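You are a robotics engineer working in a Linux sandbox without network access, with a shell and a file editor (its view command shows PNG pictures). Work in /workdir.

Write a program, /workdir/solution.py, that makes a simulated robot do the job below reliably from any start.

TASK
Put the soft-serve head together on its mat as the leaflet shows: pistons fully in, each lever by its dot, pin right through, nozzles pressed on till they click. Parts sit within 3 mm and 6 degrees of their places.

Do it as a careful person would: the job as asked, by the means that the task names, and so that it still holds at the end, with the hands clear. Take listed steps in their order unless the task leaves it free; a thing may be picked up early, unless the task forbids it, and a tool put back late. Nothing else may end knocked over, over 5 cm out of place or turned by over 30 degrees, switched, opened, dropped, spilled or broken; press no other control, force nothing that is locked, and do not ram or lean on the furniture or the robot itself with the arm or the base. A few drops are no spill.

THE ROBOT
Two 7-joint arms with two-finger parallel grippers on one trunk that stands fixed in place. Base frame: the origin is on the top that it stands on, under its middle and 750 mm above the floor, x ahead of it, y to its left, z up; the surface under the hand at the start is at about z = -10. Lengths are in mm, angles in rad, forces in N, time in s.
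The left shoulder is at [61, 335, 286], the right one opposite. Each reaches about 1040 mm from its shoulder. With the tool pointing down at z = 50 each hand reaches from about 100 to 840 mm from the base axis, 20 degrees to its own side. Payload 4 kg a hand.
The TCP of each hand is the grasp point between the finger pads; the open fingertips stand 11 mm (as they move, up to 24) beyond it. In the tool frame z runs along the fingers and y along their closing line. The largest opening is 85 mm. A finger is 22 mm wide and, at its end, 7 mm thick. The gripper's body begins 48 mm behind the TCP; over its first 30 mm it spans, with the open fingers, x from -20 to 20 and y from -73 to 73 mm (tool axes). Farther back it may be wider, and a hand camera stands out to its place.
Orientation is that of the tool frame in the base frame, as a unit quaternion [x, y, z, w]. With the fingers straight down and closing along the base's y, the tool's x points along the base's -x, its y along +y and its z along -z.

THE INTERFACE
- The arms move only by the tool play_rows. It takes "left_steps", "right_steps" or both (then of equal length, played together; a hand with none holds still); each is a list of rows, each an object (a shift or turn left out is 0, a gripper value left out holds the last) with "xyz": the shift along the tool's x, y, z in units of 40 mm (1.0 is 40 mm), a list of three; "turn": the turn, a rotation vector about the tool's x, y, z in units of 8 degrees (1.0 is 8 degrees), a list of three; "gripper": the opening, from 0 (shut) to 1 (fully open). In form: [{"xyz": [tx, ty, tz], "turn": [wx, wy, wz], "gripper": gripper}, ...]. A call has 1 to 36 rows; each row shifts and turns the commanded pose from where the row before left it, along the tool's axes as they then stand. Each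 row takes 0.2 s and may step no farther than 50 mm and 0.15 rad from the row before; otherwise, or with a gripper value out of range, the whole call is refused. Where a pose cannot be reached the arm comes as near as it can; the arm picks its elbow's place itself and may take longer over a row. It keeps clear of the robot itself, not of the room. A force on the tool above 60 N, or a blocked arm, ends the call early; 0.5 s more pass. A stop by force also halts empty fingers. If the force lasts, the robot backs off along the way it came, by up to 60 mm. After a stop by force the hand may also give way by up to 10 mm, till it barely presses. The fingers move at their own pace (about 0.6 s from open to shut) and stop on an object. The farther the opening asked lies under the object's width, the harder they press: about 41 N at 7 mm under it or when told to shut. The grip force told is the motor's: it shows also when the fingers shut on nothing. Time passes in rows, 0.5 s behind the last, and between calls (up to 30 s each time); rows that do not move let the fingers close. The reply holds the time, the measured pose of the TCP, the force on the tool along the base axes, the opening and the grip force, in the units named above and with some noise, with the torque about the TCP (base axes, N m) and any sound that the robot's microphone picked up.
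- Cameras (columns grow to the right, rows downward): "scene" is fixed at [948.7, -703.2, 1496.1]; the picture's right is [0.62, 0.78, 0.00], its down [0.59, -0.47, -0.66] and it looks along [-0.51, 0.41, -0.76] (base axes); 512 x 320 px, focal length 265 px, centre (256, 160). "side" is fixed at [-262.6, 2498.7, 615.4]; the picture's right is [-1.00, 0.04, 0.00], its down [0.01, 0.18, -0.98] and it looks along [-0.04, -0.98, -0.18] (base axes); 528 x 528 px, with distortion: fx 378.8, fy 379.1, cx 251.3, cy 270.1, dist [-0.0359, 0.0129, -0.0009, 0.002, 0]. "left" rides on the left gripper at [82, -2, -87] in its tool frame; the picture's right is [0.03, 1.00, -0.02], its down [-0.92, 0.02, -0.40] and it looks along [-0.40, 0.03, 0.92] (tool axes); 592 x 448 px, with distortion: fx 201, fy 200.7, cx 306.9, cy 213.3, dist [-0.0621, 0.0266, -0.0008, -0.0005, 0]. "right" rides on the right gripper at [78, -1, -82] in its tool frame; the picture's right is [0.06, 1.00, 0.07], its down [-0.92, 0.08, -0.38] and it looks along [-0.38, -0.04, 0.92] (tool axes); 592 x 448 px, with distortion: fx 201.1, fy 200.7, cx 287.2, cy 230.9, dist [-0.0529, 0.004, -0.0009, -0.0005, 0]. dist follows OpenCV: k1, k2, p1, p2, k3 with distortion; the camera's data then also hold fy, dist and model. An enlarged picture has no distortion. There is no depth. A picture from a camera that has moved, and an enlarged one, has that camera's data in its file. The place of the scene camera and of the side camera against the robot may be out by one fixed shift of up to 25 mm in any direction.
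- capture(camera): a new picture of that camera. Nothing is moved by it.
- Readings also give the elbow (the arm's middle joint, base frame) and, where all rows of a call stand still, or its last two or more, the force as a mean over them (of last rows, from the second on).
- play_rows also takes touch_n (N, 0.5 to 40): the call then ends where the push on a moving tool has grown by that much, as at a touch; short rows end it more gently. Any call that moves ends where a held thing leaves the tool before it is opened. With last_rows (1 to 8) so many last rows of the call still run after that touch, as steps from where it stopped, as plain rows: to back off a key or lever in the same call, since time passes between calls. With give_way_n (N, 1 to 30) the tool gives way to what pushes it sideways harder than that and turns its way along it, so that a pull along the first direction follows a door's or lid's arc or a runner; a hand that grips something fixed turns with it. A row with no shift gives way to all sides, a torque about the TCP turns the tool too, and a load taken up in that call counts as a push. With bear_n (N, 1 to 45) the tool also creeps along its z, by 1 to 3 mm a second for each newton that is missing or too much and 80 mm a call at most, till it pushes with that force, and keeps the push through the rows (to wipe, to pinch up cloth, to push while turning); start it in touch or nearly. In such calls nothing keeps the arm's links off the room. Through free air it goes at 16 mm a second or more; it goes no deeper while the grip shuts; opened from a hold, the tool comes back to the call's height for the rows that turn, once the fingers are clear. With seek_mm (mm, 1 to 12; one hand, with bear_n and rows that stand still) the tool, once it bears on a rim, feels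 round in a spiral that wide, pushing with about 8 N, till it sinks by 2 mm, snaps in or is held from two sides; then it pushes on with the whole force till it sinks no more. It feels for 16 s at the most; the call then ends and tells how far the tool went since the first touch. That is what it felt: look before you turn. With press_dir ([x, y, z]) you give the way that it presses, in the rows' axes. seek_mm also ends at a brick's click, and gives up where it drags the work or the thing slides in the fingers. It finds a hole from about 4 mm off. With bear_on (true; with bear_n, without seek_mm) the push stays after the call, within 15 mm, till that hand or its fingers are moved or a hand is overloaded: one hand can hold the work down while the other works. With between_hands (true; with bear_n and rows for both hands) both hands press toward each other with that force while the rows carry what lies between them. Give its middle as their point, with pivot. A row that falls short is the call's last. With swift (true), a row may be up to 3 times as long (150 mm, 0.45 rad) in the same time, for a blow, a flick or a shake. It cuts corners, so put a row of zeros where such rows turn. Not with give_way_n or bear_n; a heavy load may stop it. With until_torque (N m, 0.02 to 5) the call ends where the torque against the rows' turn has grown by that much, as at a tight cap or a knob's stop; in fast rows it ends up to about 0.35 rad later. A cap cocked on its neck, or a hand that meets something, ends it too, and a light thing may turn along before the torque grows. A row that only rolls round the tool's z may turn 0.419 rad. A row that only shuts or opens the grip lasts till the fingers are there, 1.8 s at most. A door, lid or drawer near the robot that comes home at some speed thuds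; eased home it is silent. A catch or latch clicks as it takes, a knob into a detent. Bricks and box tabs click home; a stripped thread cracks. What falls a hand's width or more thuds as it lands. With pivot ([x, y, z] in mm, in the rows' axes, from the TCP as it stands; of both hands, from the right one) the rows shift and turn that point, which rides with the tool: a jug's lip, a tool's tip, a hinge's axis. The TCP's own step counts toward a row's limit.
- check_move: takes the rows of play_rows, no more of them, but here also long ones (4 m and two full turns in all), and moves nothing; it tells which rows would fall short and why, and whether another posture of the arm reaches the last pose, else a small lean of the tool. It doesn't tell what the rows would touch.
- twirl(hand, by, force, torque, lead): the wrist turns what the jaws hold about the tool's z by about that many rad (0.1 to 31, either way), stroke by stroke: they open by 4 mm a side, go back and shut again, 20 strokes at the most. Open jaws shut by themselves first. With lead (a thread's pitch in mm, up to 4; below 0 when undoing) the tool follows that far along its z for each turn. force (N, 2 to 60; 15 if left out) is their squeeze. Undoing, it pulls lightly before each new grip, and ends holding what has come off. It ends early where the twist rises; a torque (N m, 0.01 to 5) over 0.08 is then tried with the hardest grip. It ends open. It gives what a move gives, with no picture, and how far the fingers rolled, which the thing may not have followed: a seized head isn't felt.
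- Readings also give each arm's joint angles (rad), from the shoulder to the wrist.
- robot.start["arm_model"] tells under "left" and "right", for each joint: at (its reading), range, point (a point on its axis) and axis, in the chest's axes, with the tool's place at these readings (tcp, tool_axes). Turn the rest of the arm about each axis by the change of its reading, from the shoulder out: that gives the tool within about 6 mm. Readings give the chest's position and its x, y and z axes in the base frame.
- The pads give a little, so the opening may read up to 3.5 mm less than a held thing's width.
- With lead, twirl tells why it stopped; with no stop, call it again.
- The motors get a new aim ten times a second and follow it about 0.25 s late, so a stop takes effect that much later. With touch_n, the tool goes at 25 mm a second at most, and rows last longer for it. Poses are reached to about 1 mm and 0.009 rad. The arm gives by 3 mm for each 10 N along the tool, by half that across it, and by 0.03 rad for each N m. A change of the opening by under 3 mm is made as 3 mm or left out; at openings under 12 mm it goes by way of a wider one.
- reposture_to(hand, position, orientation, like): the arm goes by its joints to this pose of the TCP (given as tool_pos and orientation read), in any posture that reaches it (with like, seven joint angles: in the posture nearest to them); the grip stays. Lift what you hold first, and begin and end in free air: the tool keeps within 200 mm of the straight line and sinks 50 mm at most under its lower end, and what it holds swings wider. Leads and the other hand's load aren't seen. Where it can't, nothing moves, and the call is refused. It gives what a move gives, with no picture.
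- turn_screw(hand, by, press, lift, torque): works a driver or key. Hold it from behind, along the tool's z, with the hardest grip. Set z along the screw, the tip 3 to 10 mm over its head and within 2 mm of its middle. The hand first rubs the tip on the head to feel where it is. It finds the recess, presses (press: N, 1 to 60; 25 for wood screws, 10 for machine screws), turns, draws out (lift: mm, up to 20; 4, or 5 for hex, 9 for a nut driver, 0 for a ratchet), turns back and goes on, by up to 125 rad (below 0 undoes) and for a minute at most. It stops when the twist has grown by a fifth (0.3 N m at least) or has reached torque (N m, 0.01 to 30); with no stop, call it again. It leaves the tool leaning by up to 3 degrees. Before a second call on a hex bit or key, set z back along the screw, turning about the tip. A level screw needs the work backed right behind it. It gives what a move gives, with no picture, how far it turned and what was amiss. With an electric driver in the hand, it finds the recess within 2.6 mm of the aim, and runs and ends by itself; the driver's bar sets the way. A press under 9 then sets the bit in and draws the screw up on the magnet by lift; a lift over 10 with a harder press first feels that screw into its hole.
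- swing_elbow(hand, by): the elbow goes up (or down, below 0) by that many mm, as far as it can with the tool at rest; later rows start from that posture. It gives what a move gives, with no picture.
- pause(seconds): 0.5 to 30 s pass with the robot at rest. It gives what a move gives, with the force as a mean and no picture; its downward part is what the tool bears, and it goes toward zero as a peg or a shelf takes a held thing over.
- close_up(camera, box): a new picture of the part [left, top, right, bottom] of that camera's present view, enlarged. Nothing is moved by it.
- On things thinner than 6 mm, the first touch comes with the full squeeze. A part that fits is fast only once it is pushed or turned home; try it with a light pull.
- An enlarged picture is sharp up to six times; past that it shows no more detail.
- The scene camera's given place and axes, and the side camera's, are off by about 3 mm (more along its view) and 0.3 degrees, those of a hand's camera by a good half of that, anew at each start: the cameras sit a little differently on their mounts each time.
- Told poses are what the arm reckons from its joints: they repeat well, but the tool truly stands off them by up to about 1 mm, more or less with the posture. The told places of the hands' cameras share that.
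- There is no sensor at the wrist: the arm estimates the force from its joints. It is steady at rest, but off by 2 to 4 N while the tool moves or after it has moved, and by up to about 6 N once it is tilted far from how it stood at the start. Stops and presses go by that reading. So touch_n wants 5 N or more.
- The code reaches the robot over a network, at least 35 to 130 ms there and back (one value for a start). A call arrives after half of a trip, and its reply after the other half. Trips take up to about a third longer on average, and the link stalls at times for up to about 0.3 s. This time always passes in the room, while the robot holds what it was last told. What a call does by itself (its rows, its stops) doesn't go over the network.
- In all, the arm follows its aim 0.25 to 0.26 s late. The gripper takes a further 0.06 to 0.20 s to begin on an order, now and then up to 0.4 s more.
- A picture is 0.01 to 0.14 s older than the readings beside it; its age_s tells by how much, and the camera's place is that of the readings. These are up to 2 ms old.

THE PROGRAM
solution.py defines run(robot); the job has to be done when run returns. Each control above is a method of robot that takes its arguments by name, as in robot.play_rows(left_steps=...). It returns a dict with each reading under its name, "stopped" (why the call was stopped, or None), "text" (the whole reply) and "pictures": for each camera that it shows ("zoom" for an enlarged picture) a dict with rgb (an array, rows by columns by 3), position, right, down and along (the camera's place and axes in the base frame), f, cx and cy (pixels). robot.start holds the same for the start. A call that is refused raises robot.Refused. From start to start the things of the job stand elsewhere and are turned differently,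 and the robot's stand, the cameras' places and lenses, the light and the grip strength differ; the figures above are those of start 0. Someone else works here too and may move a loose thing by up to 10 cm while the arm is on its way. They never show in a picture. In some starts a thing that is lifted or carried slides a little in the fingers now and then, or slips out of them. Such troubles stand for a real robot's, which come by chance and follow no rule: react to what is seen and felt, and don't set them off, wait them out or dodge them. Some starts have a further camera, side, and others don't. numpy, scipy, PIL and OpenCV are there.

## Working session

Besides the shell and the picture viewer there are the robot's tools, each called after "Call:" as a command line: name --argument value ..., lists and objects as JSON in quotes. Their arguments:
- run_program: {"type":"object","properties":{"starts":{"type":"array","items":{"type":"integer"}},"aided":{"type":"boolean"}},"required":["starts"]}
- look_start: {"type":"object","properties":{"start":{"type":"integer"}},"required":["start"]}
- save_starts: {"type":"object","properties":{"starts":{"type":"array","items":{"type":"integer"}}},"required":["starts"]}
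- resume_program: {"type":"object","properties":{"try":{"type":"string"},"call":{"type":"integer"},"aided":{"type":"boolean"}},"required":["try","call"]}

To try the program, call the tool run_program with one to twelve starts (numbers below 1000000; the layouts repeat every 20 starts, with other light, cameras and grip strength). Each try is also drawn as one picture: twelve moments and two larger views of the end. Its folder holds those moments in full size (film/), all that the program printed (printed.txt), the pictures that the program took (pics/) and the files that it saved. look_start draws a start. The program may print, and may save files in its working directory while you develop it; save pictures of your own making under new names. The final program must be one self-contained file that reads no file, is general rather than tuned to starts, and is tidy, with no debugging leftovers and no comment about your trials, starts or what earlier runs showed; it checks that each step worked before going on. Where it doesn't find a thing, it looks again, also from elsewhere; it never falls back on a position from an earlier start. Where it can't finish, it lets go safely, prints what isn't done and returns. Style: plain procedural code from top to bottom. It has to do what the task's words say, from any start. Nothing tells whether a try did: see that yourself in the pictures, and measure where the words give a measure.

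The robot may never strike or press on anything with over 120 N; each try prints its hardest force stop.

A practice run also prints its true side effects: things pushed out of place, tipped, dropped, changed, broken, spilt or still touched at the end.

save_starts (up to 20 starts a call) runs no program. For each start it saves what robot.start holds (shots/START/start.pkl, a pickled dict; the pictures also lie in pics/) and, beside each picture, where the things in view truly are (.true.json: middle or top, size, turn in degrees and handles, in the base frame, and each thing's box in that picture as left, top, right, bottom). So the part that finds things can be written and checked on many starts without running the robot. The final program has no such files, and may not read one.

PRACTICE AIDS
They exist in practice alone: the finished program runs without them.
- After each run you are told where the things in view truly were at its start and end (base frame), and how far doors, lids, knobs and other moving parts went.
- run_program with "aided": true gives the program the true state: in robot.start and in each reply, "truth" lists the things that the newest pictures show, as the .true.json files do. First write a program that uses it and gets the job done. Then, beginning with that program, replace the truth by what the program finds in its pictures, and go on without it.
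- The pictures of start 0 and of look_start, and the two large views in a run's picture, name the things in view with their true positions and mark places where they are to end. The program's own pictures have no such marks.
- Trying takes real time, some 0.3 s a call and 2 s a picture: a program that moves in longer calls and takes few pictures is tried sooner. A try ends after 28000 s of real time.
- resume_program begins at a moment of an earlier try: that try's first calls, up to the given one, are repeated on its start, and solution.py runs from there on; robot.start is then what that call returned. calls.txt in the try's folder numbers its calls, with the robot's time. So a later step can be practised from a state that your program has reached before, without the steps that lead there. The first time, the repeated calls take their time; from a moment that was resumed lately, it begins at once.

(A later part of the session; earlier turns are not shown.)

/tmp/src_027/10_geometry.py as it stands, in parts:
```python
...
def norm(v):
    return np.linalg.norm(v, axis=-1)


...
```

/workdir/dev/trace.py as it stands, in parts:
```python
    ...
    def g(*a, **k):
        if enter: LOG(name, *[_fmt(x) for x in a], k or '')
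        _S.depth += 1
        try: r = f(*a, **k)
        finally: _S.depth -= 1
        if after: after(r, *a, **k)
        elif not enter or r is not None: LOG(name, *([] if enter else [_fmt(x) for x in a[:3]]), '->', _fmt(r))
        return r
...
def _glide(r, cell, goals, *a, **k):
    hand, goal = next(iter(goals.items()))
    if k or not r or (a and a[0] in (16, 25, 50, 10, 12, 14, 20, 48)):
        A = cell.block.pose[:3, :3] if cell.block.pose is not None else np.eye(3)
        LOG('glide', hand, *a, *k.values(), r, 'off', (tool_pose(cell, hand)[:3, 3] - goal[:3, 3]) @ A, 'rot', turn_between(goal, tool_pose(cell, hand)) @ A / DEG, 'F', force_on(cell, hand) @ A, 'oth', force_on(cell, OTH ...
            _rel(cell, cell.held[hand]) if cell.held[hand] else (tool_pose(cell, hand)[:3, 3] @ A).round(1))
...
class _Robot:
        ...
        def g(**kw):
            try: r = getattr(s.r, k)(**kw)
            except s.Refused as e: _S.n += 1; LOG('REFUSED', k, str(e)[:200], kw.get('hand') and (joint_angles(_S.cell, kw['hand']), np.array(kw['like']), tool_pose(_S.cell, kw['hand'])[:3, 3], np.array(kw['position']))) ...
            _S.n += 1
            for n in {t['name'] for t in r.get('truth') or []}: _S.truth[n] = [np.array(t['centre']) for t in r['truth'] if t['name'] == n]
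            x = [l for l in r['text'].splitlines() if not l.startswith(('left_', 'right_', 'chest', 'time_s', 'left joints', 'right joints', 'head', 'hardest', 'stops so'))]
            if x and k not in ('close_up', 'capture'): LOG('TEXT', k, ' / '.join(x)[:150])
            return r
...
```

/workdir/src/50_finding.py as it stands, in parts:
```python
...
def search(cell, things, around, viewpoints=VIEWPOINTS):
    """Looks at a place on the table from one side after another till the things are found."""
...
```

View /workdir/runs/031_start149/film.png

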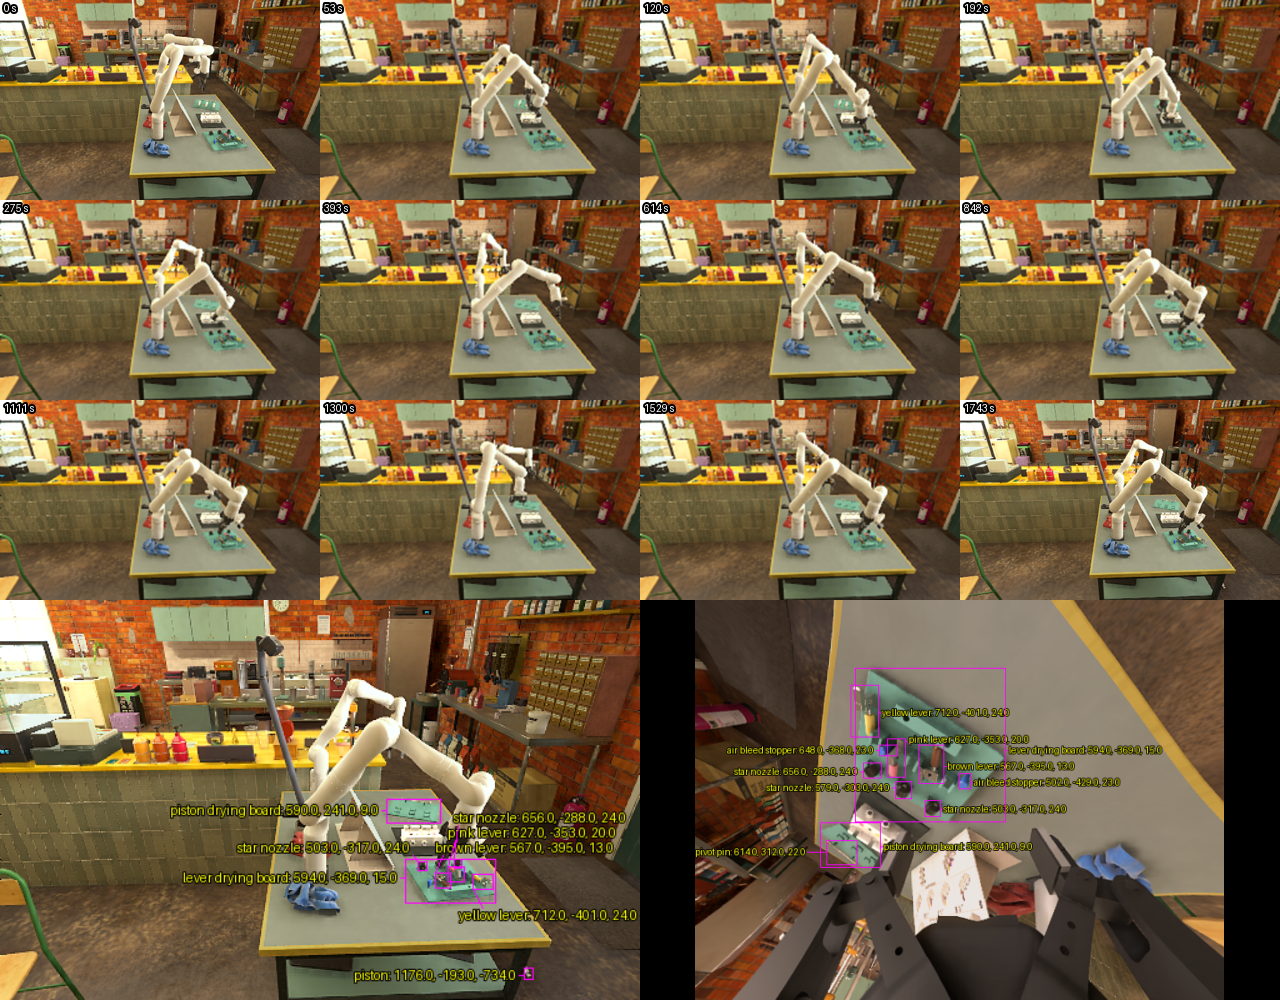

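```bash
cd /workdir && cat src/70_handling.py; grep -h "left the tool" runs/02[1478]_start*/log.txt runs/03*/log.txt | awk '{for(i=1;i<=NF;i++) if($i=="TEXT"){print $(i+1), $(i+2), $(i+3)}}' | sort | uniq -c; sed -n '133,139p' runs/031_start149/calls.txt | cut -c1-400
```

```text
# ---------------------------------------------------------------- keeping track

def name_of(thing):
    return f"{thing.colour} lever" if thing.kind == "lever" else thing.kind


def skin_of(thing):
    return apply(thing.pose, thing.form.skin)


def lose(thing, why):
    """Forgets a thing's pose. Gives the setback to raise."""
    thing.last_seen = middle(thing.form, thing.pose)
    thing.pose, thing.in_block, thing.home = None, None, False
    return Setback(f"the {name_of(thing)} {why}")


def follow(cell, thing, views, guesses, hold, least=SURE):
    """Updates a thing's pose if the views show it near one of the guesses. Tells how well they do, else 0."""
    screens = screens_near(cell, middle(thing.form, guesses[0]), [thing])
    pose = best_fit(views, thing.form, guesses, 3.5, 6, screens, hold)
    score = edge_score(views, thing.form, pose, 0.7, screens)
    if score < least:
        return 0.0
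    thing.pose = pose
    return score


def nudges(pose, size):
    return [shifted(pose, shift) for shift in level_grid((0, 0), size, 3, 0).reshape(-1, 3)]


def moved(form, before, after):
    """How far the farthest point of a shape has moved."""
    return norm(apply(after, form.skin) - apply(before, form.skin)).max()


def parts_in_block(cell):
    return [part for part in cell.parts if part.in_block is not None]


def check_block(cell, views):
    """Updates the pose of the block and the parts in it from the first view that can show it, and
    corrects the other views' camera places so that they see it there too."""
    block, screens = cell.block, screens_near(cell, cell.block.pose[:3, 3], [cell.block])
    usable = [view for view in views
              if (m := match_edges(view, block.form, block.pose, 1, screens)) and m.weights.sum() > 25]
    if usable:
        pose = shifted(block.pose, (cell.table + MAT - block.pose[2, 3]) * Z)
        farther = [nudge @ frame(axes=turn(angle * DEG * Z)) for nudge in nudges(pose, 24)[::2] for angle in (-6, 0, 6)]
        tries = (([pose], 0.55), (nudges(pose, 3), 0.5), (farther, 0.4))
        if not any(follow(cell, block, usable[:1], guesses, STANDING, least) for guesses, least in tries):
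            raise lose(block, "is no longer where it stood")
    for part in parts_in_block(cell):
        part.pose = block.pose @ part.in_block
    for view in usable[1:]:
        seen = fit_pose([view], block.form, block.pose, (3.5, 2.5, 1.5, 1, 0.7), screens, LEVEL)
        view.pose = block.pose @ inverse(seen) @ view.pose
    return views


def look_at_head(cell, hands, points=()):
    """Views of the block and further points, with the block's pose brought up to date."""
    scene = np.vstack([skin_of(cell.block), np.reshape(points, (-1, 3))])
    return check_block(cell, [look_at(cell, hand, scene, 22) for hand in hands])


def find_again(cell, thing):
    """Looks for a thing round where it was last seen, then all over the table."""
    part_hands(cell)
    search(cell, [thing], thing.last_seen)
    places = [np.array([x, y, 0]) for x in (420, 720) for y in (-480, -160, 160, 480)]
    for place in sorted(places, key=lambda place: norm(place - thing.last_seen)):
        if thing.pose is None:
            search(cell, [thing], place, VIEWPOINTS[:2])
    if thing.pose is None:
        raise Setback(f"the {name_of(thing)} is not to be seen")


# ---------------------------------------------------------------- handling parts

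def stand_aside(cell, hand):
    axes = tool_axes(heading(45 * DEG * SIDE[hand]), 20 * DEG, SIDE[hand] * Y)
    return any(travel(cell, hand, frame((520, y * SIDE[hand], z), axes)) for y, z in ((520, 220), (420, 340)))


def part_hands(cell):
    """Takes both hands aside; one that the other was in the way of goes last."""
    for hand in [hand for hand in HANDS if not stand_aside(cell, hand)]:
        stand_aside(cell, hand)


def make_way(cell, hand, tools):
    """Takes the other hand away if it would be near this one at any of these poses."""
    other_form, other_pose = gripper(cell, OTHER[hand])
    points = apply(other_pose, other_form.skin)
    rooms = [min(clearance(cell, gripper_shape(50), tool, points, 20, floor=False),
                 arm_clearance(cell, hand, tool, joints, spine_now(cell, OTHER[hand]), leaflet=False))
             for tool, joints in zip(tools, postures(hand, tools)[0])]
    if min(rooms) < 20:
        stand_aside(cell, OTHER[hand])


def reach(cell, hand, goal):
    """Travels to a pose; if need be the other hand goes aside, and then this one goes a longer way round."""
    for aside in (None, OTHER[hand], hand):
        if (aside is None or stand_aside(cell, aside)) and travel(cell, hand, goal):
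            return
    raise Setback(f"the {hand} hand finds no free way")


def join_other(cell, hand, goal):
    """Travels to a pose near the other hand, which stays where it is."""
    if not (travel(cell, hand, goal) or stand_aside(cell, hand) and travel(cell, hand, goal)):
        raise Setback(f"the {hand} hand finds no free way to the other")


def close_on(cell, hand, part, tool, width):
    """Goes in from the hover to the grip and shuts the fingers. Tells if they hold the part."""
    goal = part.pose @ tool
    glide(cell, hand, advanced(goal, -16))
    glide(cell, hand, goal, 25, touch_n=10)
    set_gap(cell, hand, 0)
    return abs(finger_gap(cell, hand) - width + 0.7) < 2.5


def grab(cell, hand, part):
    cell.held = {hand: part, OTHER[hand]: None}
    part.in_hand, part.width = inverse(tool_pose(cell, hand)) @ part.pose, finger_gap(cell, hand)
    part.in_block, part.home = None, False


def let_go(cell, hand, opening):
    """Opens the fingers and draws them back."""
    cell.held[hand] = None
    set_gap(cell, hand, opening)
    glide(cell, hand, advanced(cell.aim[hand], -HOVER))


def pick_up(cell, part):
    """Takes the part from where it lies. Tells which hand has it."""
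    plan = best_pick(cell, part)
    if plan is None:
        make_room(cell, part)
        raise lose(part, "lies where the fingers can't get at it")
    hand, planned = plan.hand, part.pose
    hover = advanced(planned @ plan.tool, -HOVER)
    make_way(cell, hand, [hover, planned @ plan.tool])
    roomy = clearance(cell, gripper_shape(50), hover, surroundings(cell), 8) >= 8
    set_gap(cell, hand, max(plan.opening, 50 * roomy))
    part.tried.append(hover[:3, 3])
    reach(cell, hand, hover)
    least = CLEAR if part.attempts < 2 and part.kind != "pin" else SURE
    if not follow(cell, part, [look_at(cell, hand, skin_of(part), 12)], nudges(part.pose, 3), CLOSE, least):
        raise lose(part, "is no longer where it lay")
    if moved(part.form, planned, part.pose) > 8:
        raise Setback(f"the {name_of(part)} has shifted")
    set_gap(cell, hand, plan.opening)
    if not close_on(cell, hand, part, plan.tool, plan.width):
        let_go(cell, hand, plan.opening)
        raise lose(part, "didn't come between the fingers")
    grab(cell, hand, part)
    glide(cell, hand, shifted(cell.aim[hand], HOVER * Z), 70)
    return hand


def check_grip(cell, hand, part, views):
    """Measures how the part sits in the fingers, in which it may have slid or swung.

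    It counts as having done so only if that explains more edges, not if it merely hides some.
    """
    tool, (least, enough) = tool_pose(cell, hand), (FAINT, CLEAR) if part.kind == "pin" else (SURE, SHARP)
    score = follow(cell, part, views, [part.pose], CLOSE, least)
    if score < enough:
        kept, pads, farthest = part.pose, apply(tool, (fingertip(part.width) - 6) * Z), 5 if score > SURE else 12
        slips = [turned(shifted(kept, tool[:3, :3] @ (x, 0, z) * farthest), angle * DEG * tool[:3, 1], pads)
                 for x in np.linspace(-1, 1, 7) for z in np.linspace(-0.5, 1, 7) for angle in range(-40, 41, 5)]
        if not (follow(cell, part, views, slips, CLOSE, max(score + 0.08, SURE)) or score):
            raise Setback(f"the {name_of(part)} doesn't sit in the fingers as thought")
        screens = screens_near(cell, pads, [part])
        old, new = (count_edges(views, part.form, pose, screens=screens)[0] for pose in (kept, part.pose))
        if score and new < 1.22 * old:
            part.pose = kept
    part.in_hand = inverse(tool) @ part.pose


def hand_over(cell, giver, part):
    """Passes the part to the other hand, in a grip by which that can seat it."""
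    plans = (best_handover(cell, giver, part, inverse(part.in_hand), part.width, room) for room in (3, 1))
    taker, plan = OTHER[giver], next(filter(None, plans), None)
    if plan is None:
        lay_down(cell, giver, part)
        raise Setback(f"the {name_of(part)} has to be taken in another grip")
    offer = plan.offer @ inverse(part.in_hand)
    make_way(cell, giver, [offer, advanced(offer, 60)])
    reach(cell, giver, offer)
    set_gap(cell, taker, plan.width + 18)
    join_other(cell, taker, advanced(part.pose @ plan.tool, -HOVER))
    check_grip(cell, giver, part, [look_at(cell, taker, skin_of(part))])
    if moved(part.form, plan.offer, part.pose) > 6:
        raise Setback(f"the {name_of(part)} has slid in the fingers")
    cell.held[giver] = None
    if not close_on(cell, taker, part, plan.tool, plan.width):
        cell.held[giver] = part
        let_go(cell, taker, plan.width + 18)
        raise Setback(f"the {taker} hand didn't get hold of the {name_of(part)}")
    opening = part.width + 14
    grab(cell, taker, part)
    let_go(cell, giver, opening)
    return taker


def lay_down(cell, hand, part):
    """Lays the held part on the table, to be found and taken afresh."""
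    for y in (330, 150, 500):
        if watch(cell, hand, np.array([520, y * SIDE[hand], cell.table]), slope_up(90 * SIDE[hand], 80), 330):
            rest = best_rest(cell, hand, part, look_round(cell, hand))
            if rest is not None:
                make_way(cell, hand, [rest, advanced(rest, -HOVER), shifted(rest, HOVER * Z)])
                reach(cell, hand, shifted(rest, 35 * Z))
                glide(cell, hand, rest, 20, touch_n=6)
                let_go(cell, hand, part.width + 12)
                lose(part, "was laid down")
                return
    raise Setback(f"there is no free spot for the {name_of(part)}")


def rake_out(cell, hand, tool, shift):
    """Sets shut fingertips lightly on a part and draws it along."""
    make_way(cell, hand, [advanced(tool, -HOVER), tool, shifted(tool, shift)])
    set_gap(cell, hand, 0)
    reach(cell, hand, advanced(tool, -HOVER))
    glide(cell, hand, advanced(tool, -8))
    glide(cell, hand, advanced(tool, 2), 12, touch_n=7)
    glide(cell, hand, shifted(cell.aim[hand], shift), 14, touch_n=15)
    glide(cell, hand, advanced(cell.aim[hand], -HOVER), 40)


def make_room(cell, part):
    """Frees a part that can't be gripped: lays a loose neighbour aside, or else draws it into the open."""
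    def gap(other):
        return distance_to(other.form, other.pose, skin_of(part)).min()

    for other in sorted((t for t in known(cell, [part]) if t.colour and t.in_block is None), key=gap):
        if gap(other) < 40 and best_pick(cell, other):
            lay_down(cell, pick_up(cell, other), other)
            return
    if rake := best_rake(cell, part):
        rake_out(cell, *rake)


def holder_of(cell, part):
    return next((hand for hand in HANDS if cell.held[hand] is part), None)


def fetch(cell, part):
    """Gets the part into a hand that can seat it. Gives that hand and how it will."""
    hand = holder_of(cell, part) or pick_up(cell, part)
    for _ in range(3):
        check_grip(cell, hand, part, [look_at(cell, hand, skin_of(part))])
        if placing := best_placing(cell, hand, part, inverse(part.in_hand), part.width, room=0):
            return hand, placing
        hand = hand_over(cell, hand, part)
    raise Setback(f"the {name_of(part)} can't be seated as it is held")


     10 play_rows stopped in
     11 reposture_to heard: thud
      4 reposture_to stopped (left
      4 reposture_to stopped (right
133 266.2 s play_rows
134 266.4 s close_up
135 267.7 s reposture_to
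136 270.8 s reposture_to
137 275.2 s reposture_to
138 278.2 s reposture_to
139 281.7 s reposture_to
```

```bash
cd /workdir && cat > dev/slips.py <<'EOF'
"""where slipped parts went: slips.py run..."""
import sys, re, glob, numpy as np
def nums(s): return np.array([float(x) for x in re.findall(r'-?\d+\.?\d*', s)])
for n in sys.argv[1:]:
  for run in sorted(glob.glob(f'/workdir/runs/{int(n):03d}_start*')):
    try: L = open(run + '/log.txt').read().split('\n')
    except OSError: continue
    for i, l in enumerate(L):
        if 'slipped out' in l and 'LOSE' in l:
            kind = re.search(r'the (.*) slipped', l)[1]
            t = float(l.split()[0]); g = [float(x.split()[0]) for x in L[:i] if ' grab ' in x]
            how = next((x for x in L[i-3:i][::-1] if 'TEXT' in x), 'TEXT ?').split('TEXT')[1].split()[0]
            s = next((x for x in L[i:] if ' search ' in x), None)
            r = next((x for x in L[i:] if ' recognise ' + kind in x and '<[' in x), None)
            a = nums(re.search(r'\] \[(.*?)\]', s)[1]) if s else None
            b = nums(re.search(r'<\[(.*?)\]', r)[1]) if r else None
            print(run.split('/')[-1], kind, how, f'{t - g[-1]:.0f}s', a.round() if s else a, b.round() if r else b, '' if b is None or a is None else round(np.linalg.norm((a - b)[:2])))
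EOF
python dev/slips.py 14 15 16 17 18 19 20 21 22 23 24 25 26 27 28 29 30 31 | sort -k2,2
```

```text
024_start130 brown lever reposture_to 4s [ 574. -405.  150.] [ 565. -424.   14.] 21
021_start101 nozzle reposture_to 5s [ 631. -326.  121.] [ 627. -350.   18.] 24
029_start163 nozzle play_rows 1s [632. -17.  74.] [638.  -6.  24.] 12
024_start130 pin play_rows 28s None None 
024_start130 pin reposture_to 12s [775. -46. 186.] [ 780. -155.    3.] 109
024_start130 pin reposture_to 15s [780. -69. 135.] [ 783. -155.   -1.] 86
024_start130 pin reposture_to 15s [781. -63. 222.] [ 790. -151.    3.] 88
024_start130 pin reposture_to 9s [691. 151. 164.] [816. 142.   2.] 125
024_start139 pin reposture_to 12s [700. 118. 158.] [722. 144.  15.] 34
021_start100 pink lever reposture_to 7s [539. -43. 224.] [ 500. -153.    2.] 117
016_start25 piston play_rows 42s [ 521. -106.   29.] None 
016_start36 piston play_rows 92s None None 
020_start39 piston play_rows 1s [706. 124.  66.] [711. 165.  22.] 42
020_start39 piston reposture_to 9s [630. 386. 110.] [643. 404.   3.] 22
021_start101 piston play_rows 1s [578.  29.  57.] [619.  90.  10.] 74
021_start101 piston play_rows 1s [608. 169.  74.] [622. 210.  23.] 44
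021_start101 piston reposture_to 8s [569.  89.  83.] [622.  30.   9.] 79
024_start124 piston play_rows 1s [710. 359.  70.] [705. 313.  20.] 46
027_start141 piston reposture_to 6s [443. 252. 215.] [470. 288.  19.] 45
027_start150 piston play_rows 2s [591. 218.  75.] [597. 256.  29.] 38
028_start164 piston play_rows 1s [711. 359.  68.] [705. 312.  19.] 47
028_start166 piston reposture_to 6s [614. 211. 112.] [601. 211.  16.] 12
028_start168 piston play_rows 2s [425. 250.  75.] [412. 301.  24.] 53
028_start173 piston reposture_to 7s [601. 178.  99.] [440. 161.   8.] 162
028_start174 piston play_rows 2s [293. 312.  66.] [258. 356.  15.] 56
030_start163 piston play_rows 1s [634. 459.  71.] [646. 489.  22.] 32
031_start149 piston reposture_to 6s [658. 159. 113.] None 
020_start28 stopper reposture_to 10s [ 531. -343.   74.] [ 544. -349.   15.] 14
021_start104 stopper reposture_to 7s [561. -31.  80.] [556. -33.   4.] 5
021_start108 stopper reposture_to 3s [505. -69. 102.] [497. -91.  36.] 23
021_start108 stopper reposture_to 4s [491. -96. 103.] [ 480. -143.   11.] 48
027_start141 stopper reposture_to 9s [ 553. -328.   86.] [ 544. -212.   11.] 117
027_start151 stopper reposture_to 11s [ 642. -212.  125.] [ 601. -187.    3.] 48
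028_start176 yellow lever reposture_to 5s [533.   2. 143.] [555.  -1.  12.] 22
```

```bash
cd /workdir && sed -i 's/(16, 25, 50, 10, 12, 14, 20, 48)/(16, 25, 50, 10, 12, 14, 20, 60)/' dev/trace.py && cat src/*.py dev/trace.py > solution.py && python -c "import ast;ast.parse(open('solution.py').read())" && mkdir -p keep && cat src/*.py > keep/v031.py
```

```text
(no output)
```

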